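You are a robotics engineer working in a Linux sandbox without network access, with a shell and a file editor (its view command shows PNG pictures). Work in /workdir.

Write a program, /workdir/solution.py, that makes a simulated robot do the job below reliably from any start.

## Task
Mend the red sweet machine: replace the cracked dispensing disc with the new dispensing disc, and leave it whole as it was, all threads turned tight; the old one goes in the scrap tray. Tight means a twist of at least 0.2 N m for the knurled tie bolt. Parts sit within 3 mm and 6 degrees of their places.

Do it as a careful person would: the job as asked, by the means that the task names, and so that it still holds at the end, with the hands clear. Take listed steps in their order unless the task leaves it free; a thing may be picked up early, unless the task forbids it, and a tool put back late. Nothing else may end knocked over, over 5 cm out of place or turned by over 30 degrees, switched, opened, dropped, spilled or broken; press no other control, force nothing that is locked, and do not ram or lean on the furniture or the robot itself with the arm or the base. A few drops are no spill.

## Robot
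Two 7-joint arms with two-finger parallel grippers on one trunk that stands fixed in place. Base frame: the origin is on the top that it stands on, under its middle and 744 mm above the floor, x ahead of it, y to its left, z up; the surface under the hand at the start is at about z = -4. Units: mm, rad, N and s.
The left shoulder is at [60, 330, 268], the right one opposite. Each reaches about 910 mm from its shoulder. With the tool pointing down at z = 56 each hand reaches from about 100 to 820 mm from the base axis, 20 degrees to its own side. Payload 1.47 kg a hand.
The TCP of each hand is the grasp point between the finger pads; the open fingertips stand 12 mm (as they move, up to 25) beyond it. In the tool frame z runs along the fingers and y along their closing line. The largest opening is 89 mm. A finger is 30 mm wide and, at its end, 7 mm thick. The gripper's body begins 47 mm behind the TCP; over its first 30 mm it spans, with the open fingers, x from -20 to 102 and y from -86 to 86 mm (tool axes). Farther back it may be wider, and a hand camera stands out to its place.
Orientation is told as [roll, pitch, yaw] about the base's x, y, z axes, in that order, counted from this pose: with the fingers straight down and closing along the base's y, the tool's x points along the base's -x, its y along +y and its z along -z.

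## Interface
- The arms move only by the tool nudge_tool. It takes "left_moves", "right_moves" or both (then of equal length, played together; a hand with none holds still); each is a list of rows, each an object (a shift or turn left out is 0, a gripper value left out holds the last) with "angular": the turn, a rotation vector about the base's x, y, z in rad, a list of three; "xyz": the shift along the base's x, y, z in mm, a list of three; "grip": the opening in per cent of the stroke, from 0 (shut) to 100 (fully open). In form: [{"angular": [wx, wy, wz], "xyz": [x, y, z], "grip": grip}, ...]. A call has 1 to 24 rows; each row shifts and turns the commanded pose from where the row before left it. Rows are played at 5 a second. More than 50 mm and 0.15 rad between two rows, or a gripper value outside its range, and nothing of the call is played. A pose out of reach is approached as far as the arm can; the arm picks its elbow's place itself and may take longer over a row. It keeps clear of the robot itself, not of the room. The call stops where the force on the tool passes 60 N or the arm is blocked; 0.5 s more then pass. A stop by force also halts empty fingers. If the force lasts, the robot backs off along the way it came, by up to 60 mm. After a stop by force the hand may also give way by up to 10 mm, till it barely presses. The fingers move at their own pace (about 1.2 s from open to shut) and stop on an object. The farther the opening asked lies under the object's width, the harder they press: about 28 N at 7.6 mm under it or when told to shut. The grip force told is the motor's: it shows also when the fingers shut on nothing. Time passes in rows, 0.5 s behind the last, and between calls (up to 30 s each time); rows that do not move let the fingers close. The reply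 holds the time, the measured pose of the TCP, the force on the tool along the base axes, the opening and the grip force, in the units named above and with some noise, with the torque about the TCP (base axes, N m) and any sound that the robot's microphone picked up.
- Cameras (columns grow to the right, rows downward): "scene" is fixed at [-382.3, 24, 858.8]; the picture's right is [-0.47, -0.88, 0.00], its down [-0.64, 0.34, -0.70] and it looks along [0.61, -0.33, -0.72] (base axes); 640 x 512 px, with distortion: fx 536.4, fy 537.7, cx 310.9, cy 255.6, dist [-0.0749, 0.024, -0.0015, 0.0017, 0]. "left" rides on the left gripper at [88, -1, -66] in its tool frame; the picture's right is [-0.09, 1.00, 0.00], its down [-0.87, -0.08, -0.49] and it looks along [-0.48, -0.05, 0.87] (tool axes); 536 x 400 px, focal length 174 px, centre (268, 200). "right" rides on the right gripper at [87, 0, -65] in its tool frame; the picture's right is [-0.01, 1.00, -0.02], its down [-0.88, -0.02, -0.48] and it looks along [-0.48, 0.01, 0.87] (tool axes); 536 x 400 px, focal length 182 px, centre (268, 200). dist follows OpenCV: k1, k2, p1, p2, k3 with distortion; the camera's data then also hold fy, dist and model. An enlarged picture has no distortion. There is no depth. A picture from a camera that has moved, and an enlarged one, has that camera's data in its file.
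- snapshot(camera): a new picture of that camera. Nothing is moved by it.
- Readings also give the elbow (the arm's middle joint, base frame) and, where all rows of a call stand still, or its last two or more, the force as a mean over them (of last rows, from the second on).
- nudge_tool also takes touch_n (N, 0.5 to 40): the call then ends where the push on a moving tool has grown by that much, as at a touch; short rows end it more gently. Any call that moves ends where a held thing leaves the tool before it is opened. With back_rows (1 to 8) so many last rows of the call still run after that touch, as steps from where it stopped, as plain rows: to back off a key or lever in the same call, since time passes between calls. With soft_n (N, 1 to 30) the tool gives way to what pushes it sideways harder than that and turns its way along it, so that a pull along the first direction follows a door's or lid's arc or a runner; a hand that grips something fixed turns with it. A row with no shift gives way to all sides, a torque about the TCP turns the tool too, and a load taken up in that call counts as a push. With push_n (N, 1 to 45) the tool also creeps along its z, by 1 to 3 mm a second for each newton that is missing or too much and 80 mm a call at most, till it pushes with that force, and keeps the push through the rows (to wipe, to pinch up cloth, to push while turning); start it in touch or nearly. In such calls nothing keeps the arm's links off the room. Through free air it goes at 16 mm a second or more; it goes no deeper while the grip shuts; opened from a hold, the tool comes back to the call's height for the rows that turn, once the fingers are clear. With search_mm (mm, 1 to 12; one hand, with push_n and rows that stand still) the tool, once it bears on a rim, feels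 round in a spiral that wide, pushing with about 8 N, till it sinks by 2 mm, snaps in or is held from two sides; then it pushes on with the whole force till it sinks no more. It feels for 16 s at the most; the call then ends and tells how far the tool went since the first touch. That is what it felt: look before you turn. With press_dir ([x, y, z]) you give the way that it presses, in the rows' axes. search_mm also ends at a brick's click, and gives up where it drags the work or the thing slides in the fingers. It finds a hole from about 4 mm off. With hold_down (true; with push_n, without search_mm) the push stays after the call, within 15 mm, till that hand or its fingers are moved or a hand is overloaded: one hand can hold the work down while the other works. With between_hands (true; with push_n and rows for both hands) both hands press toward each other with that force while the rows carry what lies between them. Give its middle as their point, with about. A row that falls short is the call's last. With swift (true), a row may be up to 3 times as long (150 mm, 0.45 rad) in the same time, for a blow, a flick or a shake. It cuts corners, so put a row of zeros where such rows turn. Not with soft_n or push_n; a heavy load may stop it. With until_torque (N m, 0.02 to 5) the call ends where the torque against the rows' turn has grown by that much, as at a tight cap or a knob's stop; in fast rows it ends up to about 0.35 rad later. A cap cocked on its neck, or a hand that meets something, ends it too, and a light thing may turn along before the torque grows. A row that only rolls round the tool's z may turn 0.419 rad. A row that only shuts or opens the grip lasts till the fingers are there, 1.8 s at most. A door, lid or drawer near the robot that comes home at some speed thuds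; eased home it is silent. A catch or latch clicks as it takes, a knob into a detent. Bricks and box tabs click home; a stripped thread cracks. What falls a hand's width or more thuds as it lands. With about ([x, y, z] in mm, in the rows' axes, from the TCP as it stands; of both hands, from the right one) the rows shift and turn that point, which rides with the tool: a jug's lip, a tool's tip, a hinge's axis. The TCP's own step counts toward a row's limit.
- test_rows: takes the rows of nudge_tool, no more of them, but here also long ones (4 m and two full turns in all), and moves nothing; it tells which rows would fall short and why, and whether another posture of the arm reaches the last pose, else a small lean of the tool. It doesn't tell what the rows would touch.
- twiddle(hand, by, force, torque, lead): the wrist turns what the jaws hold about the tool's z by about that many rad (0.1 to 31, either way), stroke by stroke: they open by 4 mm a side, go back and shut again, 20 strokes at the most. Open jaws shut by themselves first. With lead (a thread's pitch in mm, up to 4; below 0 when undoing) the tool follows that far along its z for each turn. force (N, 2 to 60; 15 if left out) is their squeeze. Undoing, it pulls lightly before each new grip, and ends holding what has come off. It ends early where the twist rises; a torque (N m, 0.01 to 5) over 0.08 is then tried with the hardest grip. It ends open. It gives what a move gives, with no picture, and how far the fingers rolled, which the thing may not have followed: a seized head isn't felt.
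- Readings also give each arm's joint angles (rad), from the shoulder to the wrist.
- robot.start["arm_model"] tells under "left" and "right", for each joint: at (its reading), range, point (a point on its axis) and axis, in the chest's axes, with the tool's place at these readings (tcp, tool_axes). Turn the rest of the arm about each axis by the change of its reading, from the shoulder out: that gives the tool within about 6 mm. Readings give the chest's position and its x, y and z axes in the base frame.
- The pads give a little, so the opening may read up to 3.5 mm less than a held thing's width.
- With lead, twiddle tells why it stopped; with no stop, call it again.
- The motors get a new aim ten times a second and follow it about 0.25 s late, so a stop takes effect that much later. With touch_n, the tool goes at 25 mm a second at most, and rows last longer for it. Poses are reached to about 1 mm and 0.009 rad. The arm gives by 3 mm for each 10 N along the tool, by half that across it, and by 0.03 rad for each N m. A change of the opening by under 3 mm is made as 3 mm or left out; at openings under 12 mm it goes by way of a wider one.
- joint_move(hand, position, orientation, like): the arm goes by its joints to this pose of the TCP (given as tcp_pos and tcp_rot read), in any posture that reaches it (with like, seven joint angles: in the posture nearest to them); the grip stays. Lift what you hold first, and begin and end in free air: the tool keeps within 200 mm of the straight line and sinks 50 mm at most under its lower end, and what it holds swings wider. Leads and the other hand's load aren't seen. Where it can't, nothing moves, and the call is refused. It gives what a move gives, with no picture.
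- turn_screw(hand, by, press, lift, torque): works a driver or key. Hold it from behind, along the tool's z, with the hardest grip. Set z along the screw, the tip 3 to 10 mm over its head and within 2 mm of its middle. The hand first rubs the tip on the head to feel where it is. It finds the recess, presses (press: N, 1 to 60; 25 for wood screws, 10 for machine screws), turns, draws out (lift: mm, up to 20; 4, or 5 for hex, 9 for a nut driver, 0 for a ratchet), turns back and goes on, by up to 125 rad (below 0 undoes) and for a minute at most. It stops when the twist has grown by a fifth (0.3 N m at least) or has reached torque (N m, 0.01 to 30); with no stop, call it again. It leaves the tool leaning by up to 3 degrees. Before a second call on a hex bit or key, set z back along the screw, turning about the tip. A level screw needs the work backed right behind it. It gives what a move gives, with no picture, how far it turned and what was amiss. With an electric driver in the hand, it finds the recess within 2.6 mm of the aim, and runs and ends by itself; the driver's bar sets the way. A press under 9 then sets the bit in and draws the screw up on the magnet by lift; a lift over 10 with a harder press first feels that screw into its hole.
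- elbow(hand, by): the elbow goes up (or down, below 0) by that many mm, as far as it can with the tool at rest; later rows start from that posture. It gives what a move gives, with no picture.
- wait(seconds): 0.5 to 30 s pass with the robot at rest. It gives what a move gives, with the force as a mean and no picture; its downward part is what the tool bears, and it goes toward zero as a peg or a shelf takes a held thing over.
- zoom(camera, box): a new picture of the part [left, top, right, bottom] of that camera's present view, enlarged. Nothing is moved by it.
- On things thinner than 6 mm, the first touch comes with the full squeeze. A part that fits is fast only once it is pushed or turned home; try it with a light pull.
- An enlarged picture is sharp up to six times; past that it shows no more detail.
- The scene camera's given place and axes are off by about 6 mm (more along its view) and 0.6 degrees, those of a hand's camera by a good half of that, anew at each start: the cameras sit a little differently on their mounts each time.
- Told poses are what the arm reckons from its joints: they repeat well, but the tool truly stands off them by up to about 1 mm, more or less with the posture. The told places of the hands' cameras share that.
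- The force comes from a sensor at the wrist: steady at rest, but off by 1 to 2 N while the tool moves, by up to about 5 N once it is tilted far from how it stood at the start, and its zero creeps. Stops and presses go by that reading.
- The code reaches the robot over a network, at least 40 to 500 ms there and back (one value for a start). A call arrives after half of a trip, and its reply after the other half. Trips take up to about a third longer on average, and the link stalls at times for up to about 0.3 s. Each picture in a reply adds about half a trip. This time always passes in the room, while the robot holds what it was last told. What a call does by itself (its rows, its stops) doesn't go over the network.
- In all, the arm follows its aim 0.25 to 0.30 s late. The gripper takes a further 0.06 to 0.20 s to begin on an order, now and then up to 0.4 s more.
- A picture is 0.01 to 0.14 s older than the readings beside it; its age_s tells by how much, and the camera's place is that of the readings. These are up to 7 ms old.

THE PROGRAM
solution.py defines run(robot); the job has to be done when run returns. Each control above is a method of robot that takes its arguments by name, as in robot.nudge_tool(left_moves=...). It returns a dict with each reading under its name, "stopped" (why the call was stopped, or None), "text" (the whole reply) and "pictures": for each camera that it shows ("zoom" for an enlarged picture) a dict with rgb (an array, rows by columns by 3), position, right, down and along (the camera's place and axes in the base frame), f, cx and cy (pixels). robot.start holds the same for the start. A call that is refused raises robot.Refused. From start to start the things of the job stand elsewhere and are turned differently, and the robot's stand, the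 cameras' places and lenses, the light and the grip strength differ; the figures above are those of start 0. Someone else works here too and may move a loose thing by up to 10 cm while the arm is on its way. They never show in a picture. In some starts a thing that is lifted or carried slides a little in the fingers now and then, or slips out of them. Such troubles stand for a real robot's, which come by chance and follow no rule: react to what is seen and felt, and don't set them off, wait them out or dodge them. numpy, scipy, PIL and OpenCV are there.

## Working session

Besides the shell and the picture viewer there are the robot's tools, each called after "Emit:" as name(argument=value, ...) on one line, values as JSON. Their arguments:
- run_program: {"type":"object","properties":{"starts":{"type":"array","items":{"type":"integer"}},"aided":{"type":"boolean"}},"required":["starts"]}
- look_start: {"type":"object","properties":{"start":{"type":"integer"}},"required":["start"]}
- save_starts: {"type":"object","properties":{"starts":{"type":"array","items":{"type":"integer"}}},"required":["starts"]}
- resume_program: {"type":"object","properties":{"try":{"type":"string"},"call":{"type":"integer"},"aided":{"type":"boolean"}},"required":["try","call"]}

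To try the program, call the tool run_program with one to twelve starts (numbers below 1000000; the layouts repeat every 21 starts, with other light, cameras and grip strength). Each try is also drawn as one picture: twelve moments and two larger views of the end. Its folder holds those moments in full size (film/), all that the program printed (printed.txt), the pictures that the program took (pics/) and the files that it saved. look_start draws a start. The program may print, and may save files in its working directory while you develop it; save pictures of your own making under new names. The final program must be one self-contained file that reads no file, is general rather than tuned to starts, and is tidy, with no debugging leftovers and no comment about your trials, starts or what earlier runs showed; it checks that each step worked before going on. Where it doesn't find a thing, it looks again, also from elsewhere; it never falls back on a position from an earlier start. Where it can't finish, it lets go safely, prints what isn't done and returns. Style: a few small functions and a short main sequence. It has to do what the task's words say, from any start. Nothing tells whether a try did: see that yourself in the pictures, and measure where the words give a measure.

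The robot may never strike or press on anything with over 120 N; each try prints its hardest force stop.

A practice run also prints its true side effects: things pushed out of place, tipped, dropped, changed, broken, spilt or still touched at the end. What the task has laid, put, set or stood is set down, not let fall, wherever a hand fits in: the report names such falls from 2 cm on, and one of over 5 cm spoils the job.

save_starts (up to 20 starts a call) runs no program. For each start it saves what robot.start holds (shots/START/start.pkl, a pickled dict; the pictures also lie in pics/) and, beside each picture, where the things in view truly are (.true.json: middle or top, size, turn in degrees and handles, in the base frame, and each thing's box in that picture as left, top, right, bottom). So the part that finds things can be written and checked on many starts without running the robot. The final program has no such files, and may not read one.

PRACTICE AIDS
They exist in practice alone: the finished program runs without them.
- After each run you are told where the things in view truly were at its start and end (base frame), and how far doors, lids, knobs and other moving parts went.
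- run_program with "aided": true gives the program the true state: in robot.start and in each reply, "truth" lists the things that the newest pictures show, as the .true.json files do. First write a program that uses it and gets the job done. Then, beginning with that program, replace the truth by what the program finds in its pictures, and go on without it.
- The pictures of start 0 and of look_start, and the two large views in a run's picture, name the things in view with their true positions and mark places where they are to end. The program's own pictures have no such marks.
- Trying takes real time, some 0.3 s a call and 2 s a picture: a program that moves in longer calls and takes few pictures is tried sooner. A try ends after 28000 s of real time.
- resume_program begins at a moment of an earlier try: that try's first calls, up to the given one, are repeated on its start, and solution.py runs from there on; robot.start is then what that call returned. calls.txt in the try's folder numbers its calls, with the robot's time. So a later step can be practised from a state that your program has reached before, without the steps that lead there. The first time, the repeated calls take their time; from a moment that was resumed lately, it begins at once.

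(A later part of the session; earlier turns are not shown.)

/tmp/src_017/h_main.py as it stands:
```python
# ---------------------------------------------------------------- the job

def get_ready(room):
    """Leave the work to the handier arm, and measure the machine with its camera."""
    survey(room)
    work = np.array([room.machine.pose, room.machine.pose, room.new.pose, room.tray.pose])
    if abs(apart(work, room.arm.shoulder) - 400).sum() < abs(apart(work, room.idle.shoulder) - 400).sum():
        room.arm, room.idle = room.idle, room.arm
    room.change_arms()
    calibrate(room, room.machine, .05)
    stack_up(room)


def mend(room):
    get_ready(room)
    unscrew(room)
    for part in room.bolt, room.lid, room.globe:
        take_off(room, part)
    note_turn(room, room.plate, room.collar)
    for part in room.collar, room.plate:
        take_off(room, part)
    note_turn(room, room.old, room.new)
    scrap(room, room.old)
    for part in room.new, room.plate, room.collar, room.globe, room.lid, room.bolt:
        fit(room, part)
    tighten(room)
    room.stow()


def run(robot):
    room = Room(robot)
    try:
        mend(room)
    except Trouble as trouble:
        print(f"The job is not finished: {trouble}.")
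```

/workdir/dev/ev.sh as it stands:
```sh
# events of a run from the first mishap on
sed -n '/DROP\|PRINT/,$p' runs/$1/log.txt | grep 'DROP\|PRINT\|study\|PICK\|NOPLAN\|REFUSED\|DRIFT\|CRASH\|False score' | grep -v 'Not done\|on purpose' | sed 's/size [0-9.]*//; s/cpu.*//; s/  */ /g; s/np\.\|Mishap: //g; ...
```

```bash
cd /workdir; cat src/e_plan.py src/f_find.py
```

```text
# ---------------------------------------------------------------- getting about

class Room:
    """The things that are known, and ways for the working arm between them."""

    def __init__(self, robot):
        self.arm, self.idle = (Arm(side, robot) for side in SIDES)
        self.parts, fixed = machine_parts(), furnishings()
        self.bolt, self.lid, self.globe, self.collar, self.plate, self.old, self.new = self.parts
        self.table, self.wall, self.leaflet, self.tray, self.stand, self.machine, _ = fixed
        self.things, self.views, self.handier = [*fixed, *self.parts], [], None

    def home(self, part):
        return raised(self.machine.pose, part.seat * part.size) @ spin(part.yaw)

    def fitted(self, part):
        return apart(part.pose, self.machine.pose) < 30

    def pile(self, pose):
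        """The table and what stands on it at this place."""
        loose = self.machine, self.tray, *self.parts
        return [self.table] + [thing for thing in loose if thing.pose is not None and apart(thing.pose, pose) < 50]

    def edge_gap(self, places):
        """How far places are inside the table's edges."""
        return (TABLE - abs(moved(places, inv(self.table.pose))[:, :2])).min(1)

    def distance(self, points, but=()):
        return np.min([thing.distance(points) for thing in self.things
                       if thing.pose is not None and thing is not self.arm.load and thing not in but], 0)

    def clearance(self, postures, hand, touched=()):
        """The working arm's gaps to things and to its limits in each posture. Fingers and load may meet the things in `touched`."""
        centres, radii = self.arm.balls(postures, hand)
        links = np.r_[self.arm.links, np.full(len(hand), 8)]
        tips = (links == 8) & ~np.isin(np.arange(len(links)) - len(ARM_BALLS), range(FINGERS, HAND))
        rest = (links > 1) & ~tips
        others, other_radii = self.idle.balls(self.idle.posture[None], self.idle.hand)
        own = separations(centres, radii, centres[:, :len(ARM_BALLS)], radii[:len(ARM_BALLS)])
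        gaps = [self.distance(centres[:, rest]) - radii[rest], self.distance(centres[:, tips], touched) - radii[tips],
                separations(centres, radii, others, other_radii).min(2) - 35,
                centres[:, ELBOW, 2:] - (centres[:, WRIST, 2:] + self.arm.shoulder[2, 3]) / 2,
                own[:, links[:, None] - self.arm.links > 2],
                (np.minimum(postures - self.arm.low, self.arm.high - postures) - .12) * 200]
        return np.hstack(gaps)

    def entries(self, paths, hand, touched=(), tries=6):
        """For each path of tool poses, the best posture from which the arm can follow it, and its cost (inf if none)."""
        arm, every = self.arm, np.repeat(paths, tries, 0)
        bearing = np.arctan2(*(every[:, 0, 1::-1, 3] - arm.shoulder[1::-1, 3]).T)
        seeds = rng.normal((0, 0, 0, 2, 0, 1.3, 0), (.7, .5, .7, .4, .7, .5, 1.5), (len(every), 7))
        seeds[:, 0] += bearing * arm.model["axis"][0, 2]
        seeds[::tries] = arm.posture
        first, reached = arm.steer(seeds, every[:, 0], 14)
        first = (first + PI) % (2 * PI) - PI
        misses = sum(norm((first - posture)[:, :4], axis=1) < 1 for posture in arm.missed)
        postures, gaps = first.copy(), np.where(reached & (misses < 2), 30., -1)
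        for poses in every.swapaxes(0, 1):
            live = gaps > 0
            if live.any():
                postures[live], reached = arm.steer(postures[live], poses[live], 3)
                gaps[live] = np.minimum(gaps[live], self.clearance(postures[live], hand, touched).min(1)) * reached
        costs = norm(first - arm.posture, axis=1) * .3 + abs(first[:, [2, 4]]).sum(1) * .3 + (30 - gaps) / 8 + 10 * misses
        costs = np.where(gaps > 0, costs, np.inf).reshape(-1, tries)
        return first.reshape(-1, tries, 7)[np.arange(len(paths)), costs.argmin(1)], costs.min(1)

    def route(self, goal, stride):
        """Postures, at most `stride` apart, that lead the working arm clear of everything to the goal."""
        arm, hand = self.arm, self.arm.hand
        ends = np.array([arm.posture, goal])
        for count, spread, needed in ((2, .3, 15), (150, .3, 15), (300, .5, 12), (300, .4, 6), (600, .8, 6), (600, .6, 1)):
            nodes = self.waypoints(ends, count, spread)
            nodes = np.vstack([ends, nodes[self.clearance(nodes, hand).min(1) > needed]])
            lengths = norm((nodes[:, None] - nodes) * (1, 1.5, 1, 1, .7, .7, .3), axis=2) + .5
            lengths[lengths > stride], sound = np.inf, set()
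            for _ in range(300):
                before, way = dijkstra(lengths, indices=1, return_predecessors=True)[1], [0]
                while before[way[-1]] >= 0:
                    way.append(before[way[-1]])
                legs = set(zip(way, way[1:]))
                for a, b in legs - sound:
                    if self.passable(nodes[a], nodes[b], hand, needed):
                        sound.add((a, b))
                    else:
                        lengths[a, b] = lengths[b, a] = np.inf
                if legs <= sound:
                    break
            if legs and legs <= sound:
                return nodes[way[1:]]
        raise Refusal("no clear way was found for the arm")

    def waypoints(self, ends, count, spread):
        """Random postures around the way between two, in which a load keeps about the lean that it has at either end."""
        postures = np.linspace(*ends, count) + rng.normal(0, spread, (count, 7))
        poses, level = self.arm.frames(postures)[:, 8], np.repeat(self.arm.frames(ends)[:, 8], count // 2, 0)
        for pose, like in zip(poses, level):
            pose[:3, :3] = (spin(yaw_of(pose) - yaw_of(like)) @ like)[:3, :3]
        return self.arm.steer(postures, poses, 2)[0] if self.arm.load and spread < .6 else postures

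    def passable(self, start, end, hand, needed):
        """Is a joint move clear, but for leaving tight ends, and does the tool stay near the straight line?"""
        postures = np.linspace(start, end, 3 + int(norm(end - start) / .06))
        places, gaps = self.arm.frames(postures)[:, 8, :3, 3], self.clearance(postures, hand)
        ramp = np.arange(len(gaps))[:, None] / 2 - 3
        first, last = (np.maximum(gap.min(), np.minimum(gap, 3)) for gap in gaps[[0, -1]])
        return (norm(places - np.linspace(*places[[0, -1]], len(places)), axis=1).max() < 150
                and places[:, 2].min() > places[[0, -1], 2].min() - 35
                and np.all(gaps > np.minimum(first + ramp, last + ramp[::-1]).clip(None, needed)))

    def travel(self, goal):
        """Go to a posture. Where the robot refuses a leg or takes another posture, go on in shorter legs."""
        with suppress(Refusal):
            for stride in 9, 2.5, 2, 2, 1.7:
                if all(map(self.arm.jump, self.route(goal, stride))):
                    return
        self.arm.missed.append(goal)
        raise Refusal("the arm does not get into the posture that it needs")

    def visit(self, paths, hand=None, touched=(), extra=0):
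        """Go to the start of the handiest of these paths. Gives its number, or None if none can be reached."""
        postures, costs = self.entries(np.array(paths), self.arm.hand if hand is None else hand, touched, 12)
        while np.isfinite(costs).any():
            best = np.argmin(costs + extra)
            try:
                self.travel(postures[best])
                return best
            except Refusal:
                costs[norm((postures - postures[best])[:, :4], axis=1) < 1] = np.inf

    def stow(self):
        """Bring the working arm up and away from the work."""
        poses = np.array([self.arm.shoulder @ spin(angle) @ frame((out, 0, up)) @ DOWN
                          for angle, out, up in product(around(18), (240, 330), (130, 230))])
        work = [self.machine.pose, self.tray.pose, self.idle.shoulder, self.new.pose]
        nearness = np.min([apart(poses, pose) for pose in work if pose is not None], 0)
        self.visit(poses[:, None], extra=-(np.minimum(nearness, 450) + np.minimum(apart(poses, work[0]), 550)) / 60)

    def swap(self):
        self.arm, self.idle = self.idle, self.arm

    def change_arms(self):
        self.stow()
        self.swap()


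def separations(centres, radii, others, other_radii):
    squares = (centres ** 2).sum(2)[..., None] + (others ** 2).sum(2)[:, None] - 2 * centres @ others.swapaxes(1, 2)
    return np.sqrt(abs(squares)) - radii[:, None] - other_radii


# ---------------------------------------------------------------- finding things

def look_around(room):
    """Pictures all round from both hands, by rolling the wrists where they stand."""
    for _ in SIDES:
        arm, start = room.arm, room.arm.posture
        rolls = (start[6] + around(4)[1:] + PI) % (2 * PI) - PI
        room.views.append(arm.look())
        for roll in sorted(np.clip(rolls, -2.8, 2.8), key=lambda roll: -roll * start[6]):
            if room.passable(arm.posture, np.r_[start[:6], roll], arm.hand, -35) and arm.jump(np.r_[start[:6], roll]):
                room.views.append(arm.look())
        room.swap()


def vantages(place, distances, tilts, yaws=around(12)):
    """Tool poses that point at a place, each as a path of one step."""
    return np.array([[frame(place) @ spin(yaw) @ lean(tilt) @ DOWN @ frame(-distance * UP)]
                     for distance, tilt, yaw in product(distances, tilts, yaws)])


def find_table(room):
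    def bears_robot(guesses):
        feet = (np.array([0, 60 + 330j, 60 - 330j]) - guesses[:, :2] @ [[1], [1j]]) * np.exp(-1j * guesses[:, 5:6])
        return ((abs(feet.real) < TABLE[0] - 25) & (abs(feet.imag) < TABLE[1] - 25)).all(1)

    look_around(room)
    pose, _, score = search(room.views, room.table.outline, -5 * UP, (750, 750, 0, 0, 0, PI / 2, 0), 14, 5, bears_robot)
    if score < room.table.least:
        for arm in room.arm, room.idle:
            arm.nudge(20 * UP, (0, .1, 0))
        raise Trouble("the table's edges were not found")
    room.table.pose = pose


def find_on_table(room, thing, views, slack):
    """Search the free part of the table for a thing of unknown size."""
    def free(guesses):
        return (room.edge_gap(guesses[:, :3]) > border) & (room.distance(guesses[:, :3] + 8 * UP, [room.table]) > 12)

    reach, border = (780, 780, 6, 0, 0, thing.repeat / 2, .07), 1.3 * norm(thing.outline[:, 0, :2], axis=1).mean()
    pose, size, score = search(views, thing.outline, room.table.pose[:3, 3], reach, slack, 3, free)
    if score > thing.least * (1 if len(views) > 2 else 1.4):
        thing.pose, thing.size = pose, size


def look_for(room, machine):
    """Find the table, the wall behind it and everything that stands on it."""
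    find_table(room)
    sought = {machine: 8, room.leaflet: 16, room.new: 5, room.tray: 8, room.stand: 6}
    for thing, slack in sought.items():
        if thing.pose is None:
            find_on_table(room, thing, room.views, slack)
    laid_out = [thing.pose for thing in (machine, room.new, room.stand) if thing.pose is not None]
    room.wall.pose = room.table.pose @ spin(PI * (sum((inv(room.table.pose) @ pose)[1, 3] for pose in laid_out) > 0))
    zones = [room.table.pose @ frame((x, y, 0)) for x, y in product((-400, 0, 400), (-200, 200))]
    for zone in sorted(zones, key=lambda zone: -apart(zone, room.arm.tool) - apart(zone, room.idle.tool)):
        missing = [thing for thing in sought if thing.pose is None]
        if missing and apart(zone, room.idle.shoulder) < apart(zone, room.arm.shoulder):
            room.swap()
        if missing and room.visit(vantages(zone[:3, 3], (430, 520), (0, .3, .6))) is not None:
            room.views.append(room.arm.look())
            for thing in missing:
                find_on_table(room, thing, room.views[-1:], sought[thing])
    for thing in machine, room.new, room.tray:
        if thing.pose is None:
            raise Trouble(f"the {thing.name} was not found")
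    stack_up(room)
    return True


def stack_up(room):
    """Take the parts' sizes and places, and the table's height, from the whole machine's."""
    for part in room.parts:
        part.size = room.machine.size
        if part is not room.new:
            part.pose = room.home(part)
    room.bolt.pose[2, 3] -= THREAD
    for thing in room.table, room.tray, room.new:
        thing.pose[2, 3] = room.machine.pose[2, 3]


def adjust(views, thing, size_spread):
    """Fit a thing's pose and size, together with how the camera really sits, to views from several sides."""
    found = [locate([view], thing.edges(), (25, 25, 25, 0, 0, .3 * bool(thing.repeat))) for view in views]
    shown = [(view, thing.edges(change @ thing.pose)) for view, (change, score) in zip(views, found) if score > thing.least]
    if len(shown) < 4:
        raise Trouble(f"the {thing.name} was not seen from enough sides")

    def model(x):
        edges = placed(thing.outline * (thing.size + x[4]), frame(x[:3]) @ thing.pose @ spin(x[3]))
        return [(view, placed(edges, view.pose @ inv(view.pose @ frame(x[5:8], x[8:])))) for view, _ in shown]

    spread = np.array([9, 9, 9, .1 * bool(thing.repeat), size_spread] + [3] * 3 + [.006] * 3)
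    x = refine(model, spread, (3, 4, 3, 2), shown)
    thing.pose, thing.size = frame(x[:3]) @ thing.pose @ spin(x[3]), thing.size + x[4]
    return frame(x[5:8], x[8:])


def calibrate(room, thing, size_spread=0):
    """Measure a thing from near and far and from all round, and so correct the working arm's camera."""
    arm, views = room.arm, []
    top, first = thing.pose[:3, 3] + thing.outline[:, 0, 2].max() * thing.size * UP, yaw_of(arm.tool)
    for turn, distance, tilt in ((0, 230, .2), (1, 45, .1), (2, 120, .7), (3.1, 140, -.15), (4.1, 45, .2), (5.2, 110, -.1)):
        if room.visit(vantages(top, [distance], (tilt, tilt + .15), first + turn + np.linspace(-.5, .5, 5))) is None:
            room.visit(vantages(top, (distance, distance + 30), (tilt, .3)))
        views.append(arm.look(thing.edges(), 15))
    arm.camera_fix = adjust(views, thing, size_spread)


def measure(room, thing, reach=12, twist=.25):
    """Look closely at a thing where it is thought to be, and correct its pose. False if it isn't there."""
    edges, depth = thing.edges(), 5 * (thing is not room.tray)
    if thing is room.bolt:  # its shaft may be hidden, and it is too thin to tell its distance
        edges, depth = edges[edges[:, 0, 2] > thing.pose[2, 3] - 16 * (not room.fitted(thing))], 0
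    if thing is room.plate and apart(thing.pose, room.collar.pose) < 30:  # the collar hides its rim
        edges = np.vstack([edges[norm(thing.outline[:, 0, :2], axis=1) < 44], room.collar.edges()])
    bounds = reach, reach, depth, 0, 0, twist * bool(thing.repeat)
    change, score = locate([room.arm.look(edges, reach)], edges, bounds, 2.5 * thing.loose, thing.loose)
    if score < 1.3 * thing.least:
        return False
    thing.pose = change @ thing.pose
    if thing in room.parts[1:] and abs(thing.pose[2, 3] - room.home(thing)[2, 3]) < 4:
        follow(room, thing)
    return True


def follow(room, part):
    """Correct the machine's place by that of a part that sits in it."""
    off = part.pose[:2, 3] - room.machine.pose[:2, 3]
    play = min(.6, norm(off) / 2) if part.repeat else 4
    for thing in room.pile(room.machine.pose)[1:]:
        if thing is not part:
            thing.pose[:2, 3] += off * max(0, 1 - play / (norm(off) + 1e-9))


def inspect(room, thing, **options):
    """Go over a thing and measure it."""
    top = thing.edges()[:, 0]
    middle = np.r_[top[:, :2].mean(0), top[:, 2].max()]
    return room.visit(vantages(middle, (110, 160), (.1, .4, .7))) is not None and measure(room, thing, **options)


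def look_from_three_sides(room, thing, pose, distance, margin):
    """Views of a place where a thing may be, without the edges of the parts that are accounted for."""
    edges, views = thing.edges(pose), []
    if apart(pose, room.arm.shoulder) > max(650, apart(pose, room.idle.shoulder)):
        room.change_arms()
    paths = vantages(edges[:, 0].mean(0), (distance, 1.3 * distance), (-.45, -.2, .1, .5)) @ lean(distance / 800)
    for side in around(3) + rng.uniform(0, 2 * PI):
        costs = np.cos(around(12) - side) * [[-4], [-4], [-4], [4]] + [[0], [1], [2], [5]]
        room.visit(paths, extra=np.resize(costs, len(paths)))
        views.append(room.arm.look(edges, margin))
        for part in set(room.parts) - {thing}:
            views[-1].erase(part.edges())
    return views


def study(room, part, rough):
    """Look closely at a part that may lie any way up. Gives the agreement, its pose, and if it is askew and upturned."""
    views, fits = look_from_three_sides(room, part, rough, 140, 25), []
    steepest = part.tumble if max(apart(view.pose, views[0].pose) for view in views) > 50 else .15
    fine = 2 if room.arm.camera_fix is None else 1
    for view in views:
        view.pose = inv(rough) @ view.pose
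    for outline, face in product([part.outline, *part.guises], part.faces):
        change, score = locate(views, placed(outline * part.size, face), (12, 12, 12, .3, .3, part.repeat / 2), 4, fine)
        fits.append((score, change @ face))
    score, best = max(fits, key=lambda fit: fit[0])
    heights = part.outline[:, 0, 2] * part.size
    crown, pose = part.edges(best)[heights > heights.max() - 1], rough @ best
    if part in (room.plate, room.old, room.new) and pose[2, 2] > 0 and locate(views, crown, (1, 1, 1, 0, 0, 0))[1] < .15:
        pose = pose @ frame(heights.min() * UP) @ lean(PI)  # what shows is its underside
    if part is room.globe and pose[2, 2] < 0:
        pose = pose @ part.faces[1]  # its two ends are alike
    heading, tilt, roll = Rotation.from_matrix(pose[:3, :3]).as_euler("ZYZ")
    askew = abs(tilt - part.rest[1]) > .06
    pose = frame(pose[:3, 3]) @ spin(heading) @ lean(tilt if askew else part.rest[1]) @ spin(roll * (part is not room.bolt))
    likely = abs(min(tilt, PI - tilt) - part.rest[1]) < steepest
    return score * likely, pose, askew, bool(tilt > 2.1) and len(part.holds) > 1


def sightings(room, thing):
    """Search zone by zone outward from where a thing was. Gives what `study` does for all that looks like it."""
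    def free(guesses):
        bases = np.min([norm(guesses[:, :2] - arm.shoulder[:2, 3], axis=1) for arm in (room.arm, room.idle)], 0)
        return (bases > 85) & (room.distance(guesses[:, :3], [thing, room.tray, *room.pile(room.machine.pose)]) > 0)

    last, above = thing.pose, 32 * bool(thing.tumble)
    places = moved(np.array(list(product(range(-480, 481, 320), (-280, 0, 280), [0.]))), room.table.pose)
    zones = [(thing.lying(place, yaw_of(last)), False) for place in (np.r_[last[:2, 3], places[0, 2]], *places)]
    if thing.tumble:
        zones.insert(0, (room.home(thing), True))
    reach = 170, 170, 1.1 * above, thing.tumble, thing.tumble, thing.repeat / 2
    for zone, seated in sorted(zones, key=lambda zone: apart(zone[0], last)):
        if seated:
            yield study(room, thing, raised(zone, 5))
        zone = raised(zone, above)
        views = look_from_three_sides(room, thing, zone, 280, 200)
        for outline in thing.outline, *thing.guises:
            change, score = locate(views, placed(unhidden(outline) * thing.size, zone), reach, 7, 1 + thing.loose, free)
            if score > 1.3 * thing.least:
                yield study(room, thing, change @ zone) if thing.tumble else (score, change @ zone, False, False)


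def find_again(room, thing):
    """Find a thing that has fallen or been moved."""
    last, best = thing.pose, thing.least + .08
    for score, *found in sightings(room, thing):
        if score > best:
            best, (thing.pose, thing.askew, thing.upturned) = score, found
        if best > thing.least + .11:
            break
    if thing.pose is last:
        raise Trouble(f"the {thing.name} is lost", tries=5)
    thing.lost = not (thing.askew or inspect(room, thing))


def make_sure(room, thing, **options):
    if not inspect(room, thing, **options):
        find_again(room, thing)


def measure_held(room, part):
    """See how the carried part has slid or turned between the pads."""
    tool = room.arm.tool
    view = room.arm.look(part.edges(tool @ part.held), 8)
    pads, reach = frame(turn=(PI / 2, 0, 0)), (12, 12, 1, 0, 0, .25)
    if part is room.bolt:  # only a slide along it shows
        pads, reach = inv(part.held), (0, 0, 10, 0, 0, 0)
    view.pose = pads @ inv(tool) @ view.pose
    change, score = locate([view], part.edges(pads @ part.held), reach)
    if score > 1.3 * part.least:
        part.held = inv(pads) @ change @ pads @ part.held
    elif part is not room.bolt:
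        raise Trouble(f"the {part.name} hangs askew")
```

```bash
cd /workdir; cat src/g_work.py src/h_main.py
```

```text
# ---------------------------------------------------------------- moving parts

def parking(room, part, toward=None):
    """Poses for a part on bare table, roomy and near the machine."""
    grid = np.array([(x, y, 0.) for x, y in product(range(-640, 640, 20), range(-400, 401, 20))])
    spots, busy = moved(grid, room.table.pose), np.ones(len(grid))
    for view in room.views:
        pixels, _, seen = view.trace(np.stack([spots, 0 * spots + UP, 0 * spots + UP], 1))
        clutter = cv2.blur(view.strength + (view.rgb.min(2) > 235) * np.float32(.05), (41, 41))
        busy = np.where(seen, np.minimum(busy, clutter[tuple(pixels.astype(int).T[::-1])]), busy)
    outs = [norm(spots[:, :2] - arm.shoulder[:2, 3], axis=1) for arm in (room.arm, room.idle)]
    gap = np.min([room.distance(spots + 12 * UP, (room.table, part)), room.edge_gap(spots) - 15, outs[1] - 110], 0)
    costs = (norm(spots - (room.machine.pose if toward is None else toward)[:3, 3], axis=1) + 4 * np.maximum(0, 110 - gap)
             + 2 * np.maximum(0, abs(outs[0] - 430) - 150) + 3000 * np.minimum(busy, .1))
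    costs[gap < 80], chosen = np.inf, []
    while len(chosen) < 10 and np.isfinite(costs).any():
        chosen.append(spots[costs.argmin()])
        costs[norm(spots - chosen[-1], axis=1) < 70] = np.inf
    pose = frame((55 * (part is room.bolt), 0, 0)) @ part.lying(0 * UP, 0)
    if part.upturned:  # on its edge, so that it sinks onto its underside as the fingers leave
        pose = lean(1.15 if part is room.collar else PI / 2)
        pose = raised(pose, -part.balls(pose)[:, 2].min())
    return [(frame(spot) @ spin(yaw) @ pose, rank * .25) for rank, spot in enumerate(chosen) for yaw in around(8) + rank]


def descents(part, poses):
    """The paths by which the tool brings a part down to these poses and then leaves it."""
    heights = np.linspace(part.lift, 0, 5)
    return np.stack([raised(poses, height) for height in heights] + [part.backed(poses, way) for way in heights[2::-2]], 1)


def loaded_hand(part, grasp):
    return np.vstack([hand_balls(part.opening), part.balls(inv(grasp))])


def best_goal(room, part, grasp, goals):
    """Of the (pose, cost) goals, the handiest for this grasp: its cost, its pose and the posture above it."""
    poses, extra = map(np.array, zip(*goals))
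    postures, costs = room.entries(descents(part, poses @ grasp), loaded_hand(part, grasp), room.pile(poses[0]) + [part])
    best = np.argmin(costs + extra)
    return costs[best] + extra[best], poses[best], postures[best]


def pickups(room, part):
    """The ways to take hold of a part, handiest first: (cost, posture above it, its turn, hold, grasp)."""
    any_side = part.upturned or part.askew and not part.repeat or part is room.bolt and room.fitted(part)
    ends = part.faces[:1 + (part is room.globe and part.askew)]
    turns = np.array([end @ spin(angle) for end in ends for angle in around(18 if any_side else 1)])
    side, found = part.askew * rng.normal(UP, (.5, .5, 0)) / 6, []
    for part.hold in range(len(part.holds) if part.askew else 1):
        for grasp in part.grasps:
            poses = part.pose @ turns @ grasp
            postures, costs = room.entries(descents(part, poses)[:, ::-1], hand_balls(part.opening), room.pile(part.pose), 24)
            slant = np.arctan2(norm(grasp[:2, 2]), abs(grasp[2, 2]))
            costs += 4 * slant + min(10 * slant, .6) - poses[:, :3, 3] @ side
            found += [(*way, part.hold, grasp) for way in zip(costs, postures, turns) if way[0] < np.inf]
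    return sorted(found, key=lambda way: way[0])


def plan_move(room, part, goals):
    """A grasp that suits both ends: (posture above the part, its turn, hold, grasp, goal, posture above the goal) or None."""
    plans = []
    for cost, posture, turn, part.hold, grasp in pickups(room, part)[:150]:
        more, goal, above = best_goal(room, part, grasp, goals)
        if more < np.inf:
            plans.append((cost + more, posture, turn, part.hold, grasp, goal, above))
        if len(plans) * len(goals) > 150:
            break
    return min(plans, key=lambda plan: plan[0])[1:] if plans else None


def descend(arm, part, pose):
    """Bring the open fingers around a part, by touch once they are close."""
    arm.glide(part.backed(pose, 80 if part.askew else 22), opening=part.opening)
    if arm.glide(pose, pace=4, touch_n=4):
        if norm((arm.tool - pose)[:3, 3]) > 4 + 5 * part.upturned:
            part.lost = True
            raise Trouble(f"the fingers met something on their way to the {part.name}")
        arm.glide(part.backed(arm.tool, 2))


def pick(room, part, grasp):
    """From above a part: go down, take it and lift it."""
    arm = room.arm
    descend(arm, part, part.pose @ grasp)
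    slack = arm.read("force")[2]
    arm.grip(0)
    if abs(arm.opening - part.width) > 2.9 + 2 * part.askew + 12 * part.upturned:
        part.lost = True
        raise Trouble(f"the fingers did not close on the {part.name}")
    part.held, arm.load, start = inv(arm.tool) @ part.pose, part, arm.tool
    part.held[1, 3] = inv(grasp)[1, 3]
    arm.nudge(10 * UP)
    if slack - arm.read("force")[2] > 12:
        arm.nudge(-10 * UP, pace=4)
        let_go(room, part, part.pose)
        raise Trouble(f"the {part.name} is caught")
    arm.glide(raised(start, part.lift), pace=14)


def let_go(room, part, pose):
    """Open, draw back, and note where the part now is. One that was turned over has to be looked for."""
    clear = part.backed(room.arm.tool, 110)
    room.arm.grip(part.opening)
    part.pose, part.lost, part.askew, part.upturned, part.hold = pose, part.upturned, False, False, 0
    room.arm.glide(clear, pace=30)


def lay_down(room, goal, leeway=22):
    """Set the carried part down by touch, unless it lands more than `leeway` too high."""
    arm, part = room.arm, room.arm.load
    pose = goal @ inv(part.held)
    arm.glide(raised(pose, 45), pace=30)
    if not arm.nudge(-85 * UP, pace=3, touch_n=3) or arm.tool[2, 3] > pose[2, 3] + leeway:
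        raise Trouble(f"the place for the {part.name} is not as it was seen")
    let_go(room, part, goal)


def seat(room, goal):
    """Lower the carried part into the machine by touch, feeling around where it lands too high."""
    arm, part = room.arm, room.arm.load
    measure_held(room, part)
    pose = goal @ inv(part.held)
    arm.glide(raised(pose, part.rise * part.size + 6), pace=30)
    for k in range(16):
        aim = pose[:2, 3] + .7 * np.sqrt(k) * np.array([np.cos(2.4 * k), np.sin(2.4 * k)])
        arm.nudge(np.r_[aim - arm.tool[:2, 3], 0])
        arm.nudge((pose[2, 3] - 5 - arm.tool[2, 3]) * UP, pace=2, touch_n=3)
        if arm.tool[2, 3] < pose[2, 3] + 3.5:
            return let_go(room, part, goal)
        arm.nudge(3 * UP)
    raise Trouble(f"the {part.name} does not go into its seat")


def confirm(room, part):
    part.lost = not measure(room, part)
    if part.lost:
        raise Trouble(f"the {part.name} is not where it should be")


def recover(room, here):
    """After a mishap: get the hand clear, and put down what it still holds, at a free place or just `here`."""
    arm, part = room.arm, room.arm.load
    if part:
        under = arm.tool @ part.held
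        part.pose, part.lost = part.lying(np.r_[under[:2, 3], room.table.pose[2, 3]], yaw_of(under)), True
        if room.fitted(part):
            part.pose = room.home(part)
    if not arm.holding:
        arm.grip(np.clip(arm.opening + 13, 24, 89))
    for _ in range(5):
        if min(room.distance(moved(arm.hand[:, :3], arm.tool), [room.wall]) - arm.hand[:, 3]) < 15:
            arm.nudge(40 * UP, pace=15)
    if arm.holding:
        elsewhere = [goal for goal in parking(room, part) if apart(goal[0], part.pose) > 100]
        cost, goal, above = best_goal(room, part, inv(part.held), elsewhere)
        if here or cost == np.inf:
            arm.nudge(-400 * UP, pace=4, touch_n=3)
            return let_go(room, part, part.pose)
        room.travel(above)
        lay_down(room, goal, 50)


def move(room, part, targets):
    """Bring a part to one of targets(), or else to a better place on the table. True once it is there."""
    if part.lost:
        find_again(room, part)
    goals = (lambda: parking(room, part)) if part.askew else targets
    plan = plan_move(room, part, goals())
    if not plan:
        room.change_arms()
        plan = plan_move(room, part, goals())
    direct = bool(plan) and not part.askew
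    plan = plan or plan_move(room, part, parking(room, part, targets()[0][0]))
    if not plan:
        part.lost, part.askew = part.askew, True
        raise Trouble(f"the {part.name} is hard to get at", tries=2)
    if room.arm.camera_fix is None and not part.askew:
        make_sure(room, part, reach=20)
        calibrate(room, part)
        return False
    posture, turn, part.hold, grasp, goal, above = plan
    part.pose = part.pose @ turn
    room.travel(posture)
    if not part.askew:
        confirm(room, part)
    pick(room, part, grasp)
    room.travel(above)
    fitting = apart(goal, room.machine.pose) < 30
    (seat if fitting else lay_down)(room, goal)
    if part.lost:
        return False
    confirm(room, part)
    square = part is room.bolt or abs(yaw_of(inv(goal) @ part.pose)) < .07
    return square and abs(part.pose[2, 3] - goal[2, 3]) < 3.5 if fitting else direct


def take_off(room, part):
    return move(room, part, lambda: parking(room, part))


def fit(room, part):
    turns = around(18 if part is room.bolt else 3 if part is room.new else 1)
    return move(room, part, lambda: [(room.home(part) @ spin(turn), 0) for turn in turns])


def scrap(room, part):
    make_sure(room, room.tray)
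    move(room, part, lambda: [(room.tray.pose @ frame((x, 0, 4)) @ spin(yaw), abs(x) / 15)
                              for x, yaw in product((0, -15, 15), around(18))])
    make_sure(room, room.tray)
    return all(abs((inv(room.tray.pose) @ part.pose)[:3, 3]) < (35, 25, 13))


def note_turn_of(room, part):
    """See how a part is turned in the machine. The collar is turned like the plate, the new disc like the old."""
    make_sure(room, part, twist=part.repeat / 2)
    for each in part, room.new if part is room.old else room.collar:
        each.yaw = yaw_of(part.pose)
        if room.fitted(each):
            each.pose = frame(each.pose[:3, 3]) @ spin(each.yaw)
    return True


# ---------------------------------------------------------------- the thread

def reach_knob(room, sense):
    """Put the open fingers around the knob from above. Gives the turn that one stroke can make."""
    arm, bolt = room.arm, room.bolt
    grasp = frame((fingertip(bolt.width) + 2.5) * UP) @ DOWN
    if room.lid.lost:
        find_again(room, room.lid)
    for stroke in sense * np.array([5.6, 4.5, 3, 1.5]):
        turns = [spin(yaw) for yaw in around(36)]
        paths = [[raised(bolt.pose @ turn @ grasp, height) for height in (100, 50)]
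                 + [bolt.pose @ turn @ spin(roll) @ grasp for roll in np.linspace(0, stroke, 14)] for turn in turns]
        chosen = room.visit(paths, hand_balls(bolt.opening), room.pile(bolt.pose))
        if chosen is not None:
            confirm(room, room.lid)
            bolt.pose[:2, 3] = room.machine.pose[:2, 3]
            descend(arm, bolt, bolt.pose @ turns[chosen] @ grasp)
            return stroke
    room.change_arms()
    calibrate(room, room.lid)
    raise Trouble("the knob was out of reach")


def strokes(room, sense):
    """Take hold of the knob for stroke after stroke. Gives each stroke's turn, and the turns made before it."""
    arm, bolt = room.arm, room.bolt
    longest = reach_knob(room, sense)
    start, turns = arm.tool, 0
    for stroke in [sense * 1.5] + [longest] * int(5 + 7 * 2 * PI / abs(longest)):  # a quarter turn centres the knob
        arm.grip(0)
        yield stroke * UP, turns
        arm.grip(bolt.opening)
        made = (sense * (yaw_of(arm.tool) - yaw_of(start)) + .6) % (2 * PI) - .6
        turns += made / (2 * PI)
        arm.nudge(0 * UP, -sense * made * UP, swing=.41)
        arm.glide(raised(start, sense * min(THREAD, turns)))


def wind(arm, stroke, turns, **options):
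    """One stroke along the thread. The first one presses on the knob."""
    if turns:
        return arm.nudge(stroke / (2 * PI), stroke, **options)
    return arm.nudge(0 * UP, stroke, push_n=HOLD_DOWN, **options)


def unscrew(room, bolt):
    """Turn the bolt out till a light pull meets nothing."""
    arm = room.arm
    for stroke, turns in strokes(room, 1):
        if turns > 4.5:
            slack = arm.read("force")[2]
            arm.nudge(5 * UP)
            pull = slack - arm.read("force")[2]
            arm.nudge(-5 * UP)
            if pull < 3:
                let_go(room, bolt, room.home(bolt))
                return True
        wind(arm, stroke, turns, swing=.41 if turns else .14)
    let_go(room, bolt, bolt.pose)
    return False


def tighten(room, bolt):
    """Screw the bolt in and twist it tight. Where its thread does not take, set it in anew."""
    arm, snug = room.arm, False
    for stroke, turns in strokes(room, -1):
        if snug and turns < 3:
            break
        if snug and twist_tight(arm):
            let_go(room, bolt, raised(room.home(bolt), -THREAD))
            return True
        snug = not snug and wind(arm, stroke, turns, swing=.3 if turns < 3.5 else .14, until_torque=.13)
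    let_go(room, bolt, bolt.pose)
    if snug:
        unscrew(room, bolt)
    fit(room, bolt)
    return False


def twist_tight(arm):
    """Twist till the wrist feels ample torque. Where the pads slip first, what they still hold has to be enough."""
    ample = 1.8 * TIGHT - min(0., arm.read("wrist_torque")[2])
    return (arm.nudge(0 * UP, -.7 * UP, swing=.03, push_n=HOLD_DOWN, until_torque=float(ample))
            or arm.read("wrist_torque")[2] > 1.3 * TIGHT
            or arm.call("twiddle", hand=arm.side, by=.4, force=60, torque=1.1 * TIGHT, lead=1))


# ---------------------------------------------------------------- the job

def ease(room):
    """From how many sides the working arm gets at the knob, the new disc and the tray."""
    return np.prod([.1 + np.isfinite(room.entries(vantages(raised(thing.pose, 30)[:3, 3], (20, 100), (0, .6)),
                                                  hand_balls(40), room.pile(thing.pose))[1]).mean()
                    for thing in (room.bolt, room.bolt, room.new, room.tray)])


def size_up(room, machine):
    """Leave the work to the handier arm, and measure the machine with its camera."""
    room.change_arms()
    first = ease(room)
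    room.change_arms()
    if ease(room) < first:
        room.swap()
    room.handier = room.arm
    calibrate(room, machine, .05)
    stack_up(room)
    for thing in room.new, room.tray:
        make_sure(room, thing, reach=20)
    return True


def persist(room, step, thing):
    """Take a step till it has worked, clearing up after each mishap."""
    room.arm.missed, room.idle.missed, tries = [], [], 0
    while tries < 12:
        try:
            if not tries and room.idle is room.handier:
                room.change_arms()
            if step(room, thing):
                return True
            tries += 1
        except Trouble as trouble:
            print(f"Mishap: {trouble}.")
            tries += trouble.tries
            for here in False, False, True:
                with suppress(Trouble):
                    recover(room, here)
                    break
    return False


def run(robot):
    room = Room(robot)
    bolt, lid, globe, collar, plate, old, new = room.parts
    steps = [(look_for, room.machine), (size_up, room.machine), (unscrew, bolt),
             (take_off, bolt), (take_off, lid), (take_off, globe), (note_turn_of, plate),
             (take_off, collar), (take_off, plate), (note_turn_of, old), (scrap, old),
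             *((fit, part) for part in (new, plate, collar, globe, lid, bolt)), (tighten, bolt)]
    while steps and persist(room, *steps[0]):
        steps.pop(0)
    for step, thing in steps:
        print("Not done:", step.__name__.replace("_", " "), "the", thing.name)
```

```bash
cd /workdir; bash dev/ev.sh 036_start145 | cut -c1-260 | head -60; cat dev/sq.sh; ls runs/036_start145 | head -20
```

```text
254.5 PRINT the tie bolt slipped out of the fingers.
293.0 study tie bolt wide 0.41 close 0.39 tilt 85 (False_, False) 
493.9 REFUSED joint_move [ 0.04 -0.8 -0.36 2.63 0.19 1.61 -2.23] [ 244.32 -315.23 250.11] it found no way there; nothing moved
652.3 REFUSED joint_move [ 2.47 -0.09 0.16 1.92 -0.32 2.11 -0.43] [-124.85 -138.23 337.72] it found no way there; nothing moved
652.3 REFUSED joint_move [ 2.33 -0.32 0.38 2.08 -0.16 2.2 -0.36] [ -93.17 -224.06 354.44] it found no way there; nothing moved
655.1 PRINT the tie bolt slipped out of the fingers.
688.2 study tie bolt wide 0.40 close 0.00 tilt 52 (True_, False) 
743.7 study tie bolt wide 0.22 close 0.15 tilt 169 (True_, True) 
802.5 REFUSED joint_move [-2.85 -1.06 -0.26 2.63 -0.34 1.83 -0.97] [-77.9 261.65 271.47] it found no way there; nothing moved
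810.2 study tie bolt wide 0.36 close 0.19 tilt 150 (True_, True) 
847.5 study tie bolt wide 0.28 close 0.49 tilt 138 (True_, True) 
847.5 NOPLAN tie bolt
857.0 PRINT the tie bolt is hard to get at.
905.5 study tie bolt wide 0.29 close 0.31 tilt 95 (True_, False) 
962.1 study tie bolt wide 0.27 close 0.30 tilt 106 (True_, False) 
991.0 study tie bolt wide 0.22 close 0.00 tilt 23 (True_, False) 
1016.2 study tie bolt wide 0.27 close 0.18 tilt 36 (True_, False) 
1061.7 study tie bolt wide 0.27 close 0.31 tilt 98 (True_, False) 
1061.7 NOPLAN tie bolt
1070.8 PRINT the tie bolt is hard to get at.
1084.4 study tie bolt wide 0.31 close 0.00 tilt 134 (True_, True) 
1152.5 study tie bolt wide 0.21 close 0.09 tilt 18 (True_, False) 
1293.1 study tie bolt wide 0.26 close 0.27 tilt 94 (True_, False) 
1435.2 PRINT the tie bolt is lost.
1506.9 study tie bolt wide 0.22 close 0.15 tilt 165 (True_, True) 
1668.3 study tie bolt wide 0.29 close 0.27 tilt 89 (True_, False) 
1731.3 study tie bolt wide 0.31 close 0.39 tilt 91 (True_, False) 
1731.3 NOPLAN tie bolt
1749.6 PRINT the tie bolt is hard to get at.
sq () 
{ 
    sed "s/size [0-9.]*//; s/cpu.*//; s/stopped in row/ST/; s/(.*hand): the force on the tool changed by as much.*//; s/  */ /g; s/{'touch_n'/{t/"
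}
calls.txt
film
film.png
held.pkl
log.txt
looks.pkl
pics
printed.txt
solution.py
states.pkl
```

```bash
cd /workdir; cat dev/lib.py | head -120; cat dev/limit.py; cat dev/build.sh
```

```text
import sys,glob,time; sys.path.insert(0,'/workdir/dev')
import util
from PIL import Image
for f in sorted(glob.glob('/workdir/src/*.py')): exec(compile(open(f).read(),f,'exec'))
np.set_printoptions(suppress=True,precision=2,linewidth=220)
def sviews(s):
    V,T,L=util.survey(s); T={**util.truth(s),**T}
    return [View(c) for c in V if c['cam']!='scene'],T,L
def gpose(g): return frame(g[:3],g[3]*UP)@np.diag([g[4]]*3+[1])
def overlay(v,Es,k=1):
    im=cv2.resize((255*(v.rgb/255.)**.75).astype(np.uint8),None,fx=k,fy=k,interpolation=cv2.INTER_CUBIC)
    for E,col in zip(Es,[(0,255,0),(0,255,255),(255,0,255),(255,255,0),(0,0,255),(255,255,255)]*3):
        p,_,s=v.trace(E)
        for u,w in p[s]: cv2.circle(im,(int((u+.5)*k),int((w+.5)*k)),1,col,-1)
    return im
def sheet(ims,cols,out='/tmp/m.png',scale=1):
    h=max(i.shape[0] for i in ims); w=max(i.shape[1] for i in ims)
    ims=[np.pad(i,((0,h-i.shape[0]),(0,w-i.shape[1]),(0,0))) for i in ims]
    ims=ims+[ims[0]*0]*(-len(ims)%cols)
    m=np.vstack([np.hstack(ims[i:i+cols]) for i in range(0,len(ims),cols)])
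    Image.fromarray(cv2.resize(m,None,fx=scale,fy=scale,interpolation=cv2.INTER_AREA)).save(out)
import fit0
def zv(n):
    r,k=n.split('/'); return View(fit0.corr(util.load(f'/workdir/runs/{r}_start10/pics/{k}_zoom.png'),np.load('/workdir/dev/cal10.npy')))
import json,os,pickle
def rpics(run,kind='zoom'):
    d=glob.glob(f'/workdir/runs/{run}')[0]; return sorted(glob.glob(f'{d}/pics/*_{kind}.png'),key=lambda p:int(os.path.basename(p).split('_')[0]))
def rv(p): return View(util.load(p))
def bycall(run):
    """call number -> picture path"""
    d=glob.glob(f'/workdir/runs/{run}')[0]; L=[l.split() for l in open(d+'/calls.txt')]
    return dict(zip([int(l[0]) for l in L if l[3]=='zoom'],rpics(run)))
import re
def events(run):
    """measure/held events of a logged run: dicts with call, name, view (calibrated), true centre, yaw"""
    d=glob.glob(f'/workdir/runs/{run}')[0]; P=bycall(run); S=pickle.load(open(d+'/states.pkl','rb')); out=[]; side=None
    last=S[max(S)]; st=util.load(d+'/pics/000_left.png')
    for l in open(d+'/log.txt'):
        w=l.split()
        if len(w)>4 and w[2]=='.' and w[3] not in('dev','TEXT'): side={'l':'left','r':'right'}[w[4]]; width=float(re.search(r' w (\S+)',l).group(1))
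        m=re.match(r' *(\d+) +\S+ (measure|held) (.*?) (True|False|None|[\d.]+) ',l)
        if not m or int(m.group(1)) not in P: continue
        A=[np.array(a.replace(',',' ').split(),float) for a in re.findall(r'\[([^\]]*)\]',l)]
        v=rv(P[int(m.group(1))]); v.raw=v.pose.copy(); fx=last['fix'][side]
        if fx is not None: v.pose=v.pose@fx
        e=dict(call=int(m.group(1)),kind=m.group(2),name=m.group(3),view=v,A=A,line=l,size=last['things']['machine']['size'],side=side,width=width,run=run)
        t=re.search(r'true yaw (\S+) tilt (\S+)',l)
        if t: e['tyaw']=np.radians(float(t.group(1))); e['tilt']=float(t.group(2))
        if e['kind']=='measure':
            e['pos']=A[0]; e['yaw']=np.radians(float(re.search(r' yaw (\S+)',l).group(1)))
            if t: e['true']=A[0]-A[2]
        out.append(e)
    return out
PARTS={p.name:p for p in machine_parts()}
class FakeR:
    class Refused(Exception): pass
    def __init__(s,start): s.start=start
def putq(a,q,w=None):
    T=a.frames(np.array(q)[None])[0,8]; a.reply=dict(a.reply); k=a.side
    a.reply.update({k+'_joint angles':np.array(q),k+'_tcp_pos':T[:3,3],k+'_tcp_rot':Rotation.from_matrix((T@DOWN)[:3,:3]).as_euler('xyz')})
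    if w is not None: a.reply[k+'_grip_width']=w
def room_at(run,call):
    d=glob.glob(f'/workdir/runs/{run}')[0]; S=pickle.load(open(d+'/states.pkl','rb')); st=S[max([k for k in S if k<=call] or [min(S)])]
    room=Room(FakeR(util.start(int(d.split('start')[-1])%21)))
    if room.arm.side!=st['side']: room.arm,room.idle=room.idle,room.arm
    for t in room.things:
        for k,v in st['things'][t.name].items(): setattr(t,k,v)
    for a in room.arm,room.idle: a.camera_fix=st['fix'][a.side]
    for l in open(d+'/log.txt'):
        w=l.split()
        if len(w)>4 and w[3]=='joint' and int(w[0])<=call: putq(room.arm if w[4]==room.arm.side[0] else room.idle,np.array(re.search(r'\[([^\]]*)\]',l).group(1).split(),float),float(re.search(r' w (\S+)',l).group(1)))
    return room
def why(room,q,hand=None,touched=(),n=3):
    hand=room.arm.hand if hand is None else hand; c,r=room.arm.balls(np.array(q)[None],hand); out=[]; N=len(ARM_BALLS)
    links=np.r_[room.arm.links,np.full(len(hand),8)]; tips=(links==8)&~np.isin(np.arange(len(links))-N,range(FINGERS,HAND))
    for t in room.things:
        if t.pose is None or t is room.arm.load: continue
        g=t.distance(c[0])-r; g[links<=1]=999
        if t in touched: g[tips]=999
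        out.append((round(float(g.min())),t.name,int(g.argmin())))
    o,ro=room.idle.balls(room.idle.posture[None],room.idle.hand); g=separations(c,r,o,ro)[0].min(1)-20; out.append((round(float(g.min())),'idle',int(g.argmin())))
    g=separations(c,r,c[:,:N],r[:N])[0]; g[~(links[:,None]-room.arm.links>2)]=999; out.append((round(float(g.min())),'own',tuple(map(int,np.unravel_index(g.argmin(),g.shape)))))
    g=(np.minimum(q-room.arm.low,room.arm.high-q)-.12)*200; out.append((round(g.min()),'limit',int(g.argmin())+1))
    return sorted(out,key=lambda x:x[0])[:n]
def drops(pattern):
    out=[]
    for f in sorted(glob.glob(f'/workdir/runs/{pattern}/drops.pkl')):
        for k,d in enumerate(pickle.load(open(f,'rb'))): d['id']=f.split('/')[-2].replace('_start','.')+'.'+str(k); d['truth']=d['shots'][-1]['truth']; out.append(d)
    return out
def sv(s):
    P=s['pose']; v=View(dict(rgb=cv2.imdecode(s['rgb'],1),f=s['f'],cx=s['centre'][0],cy=s['centre'][1],position=P[:3,3],right=P[:3,0],down=P[:3,1],along=P[:3,2]))
    f=hand_balls(s['w'])[:IN_SIGHT]; v.hide(moved(f[:,:3],s['tool']),f[:,3]); return v
def label(im,t): return cv2.putText(im,t,(5,28),0,.9,(255,255,0),2)
def looks(pat):
    for d in sorted(glob.glob(f'/workdir/runs/{pat}/looks.pkl')):
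        for k,L in enumerate(pickle.load(open(d,'rb'))): L['id']=d.split('/')[-2].replace('_start','/')+f'#{k}'; yield L
def lv(s):
    v=View(dict(rgb=cv2.imdecode(s['rgb'],1),f=s['f'],cx=s['centre'][0],cy=s['centre'][1],position=s['pose'][:3,3],right=s['pose'][:3,0],down=s['pose'][:3,1],along=s['pose'][:3,2]))
    v.clear=np.unpackbits(s['clear'])[:v.clear.size].reshape(v.clear.shape)>0; v.strength*=v.clear; return v
def lroom(L):
    room=Room(FakeR(util.start(0)))
    for t in room.things: t.pose,t.size=L['things'][t.name]
    return room,[t for t in room.things if t.name==L['name']][0]
NAMES={"tie bolt":"knurled tie bolt","lid":"sweet machine lid","globe":"sweet machine globe","collar":"globe collar","brush plate":"brush plate","cracked disc":"cracked dispensing disc","new disc":"new dispensing disc"}
def mid(p,pose):
    z=[b[0][2,3]+s*b[1][2] for b in p.blocks for s in(-1,1)]; return moved(np.array([0,0,(min(z)+max(z))/2*p.size]),pose)
_call = Arm.call
def _limited(a, *b, **k):
    if _S['n'] > 750: raise RuntimeError('budget')
    return _call(a, *b, **k)
Arm.call = _limited
_D = []; _plan0 = plan_move; _pick0 = pick
def plan_move(*a):
    r = _plan0(*a)
    if not r: _log('NOPLAN', a[1].name)
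    return r
def pick(room, part, grasp):
    if part.askew: _log('PICK askew', part.name, 'upturned' * part.upturned, np.degrees(np.arccos(-(part.pose @ grasp)[2, 2])), _err(part))
    return _pick0(room, part, grasp)
_three = look_from_three_sides
def look_from_three_sides(room, p, pose, distance, margin):
    V = _three(room, p, pose, distance, margin)
    _D.append(dict(name=p.name, call=_S['n'], pose=pose, distance=distance, truth=dict(_T), things={x.name: (None if x.pose is None else x.pose.copy(), x.size) for x in room.things},
                   shots=[dict(rgb=cv2.imencode('.png', v.rgb)[1], f=v.f, centre=v.centre, pose=v.pose.copy(), clear=np.packbits(v.clear)) for v in V])); _pickle.dump(_D, open('looks.pkl', 'wb'))
    return V
_study = study
def study(room, part, rough):
    wide = _S['score']; r = _study(room, part, rough); keep = part.pose; part.pose = r[1]; _D[-1]['rough'] = rough; _pickle.dump(_D, open('looks.pkl', 'wb'))
    _log('study', part.name, f'wide {wide:.2f} close {r[0]:.2f} tilt {np.degrees(np.arccos(np.clip(r[1][2, 2], -1, 1))):.0f}', r[2:], _err(part)); part.pose = keep
    return r
cd /workdir; cat src/*.py > solution.py; [ "$1" = clean ] || cat dev/hook.py "$@" >> solution.py; python3 -m py_compile solution.py && wc -l solution.py
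```

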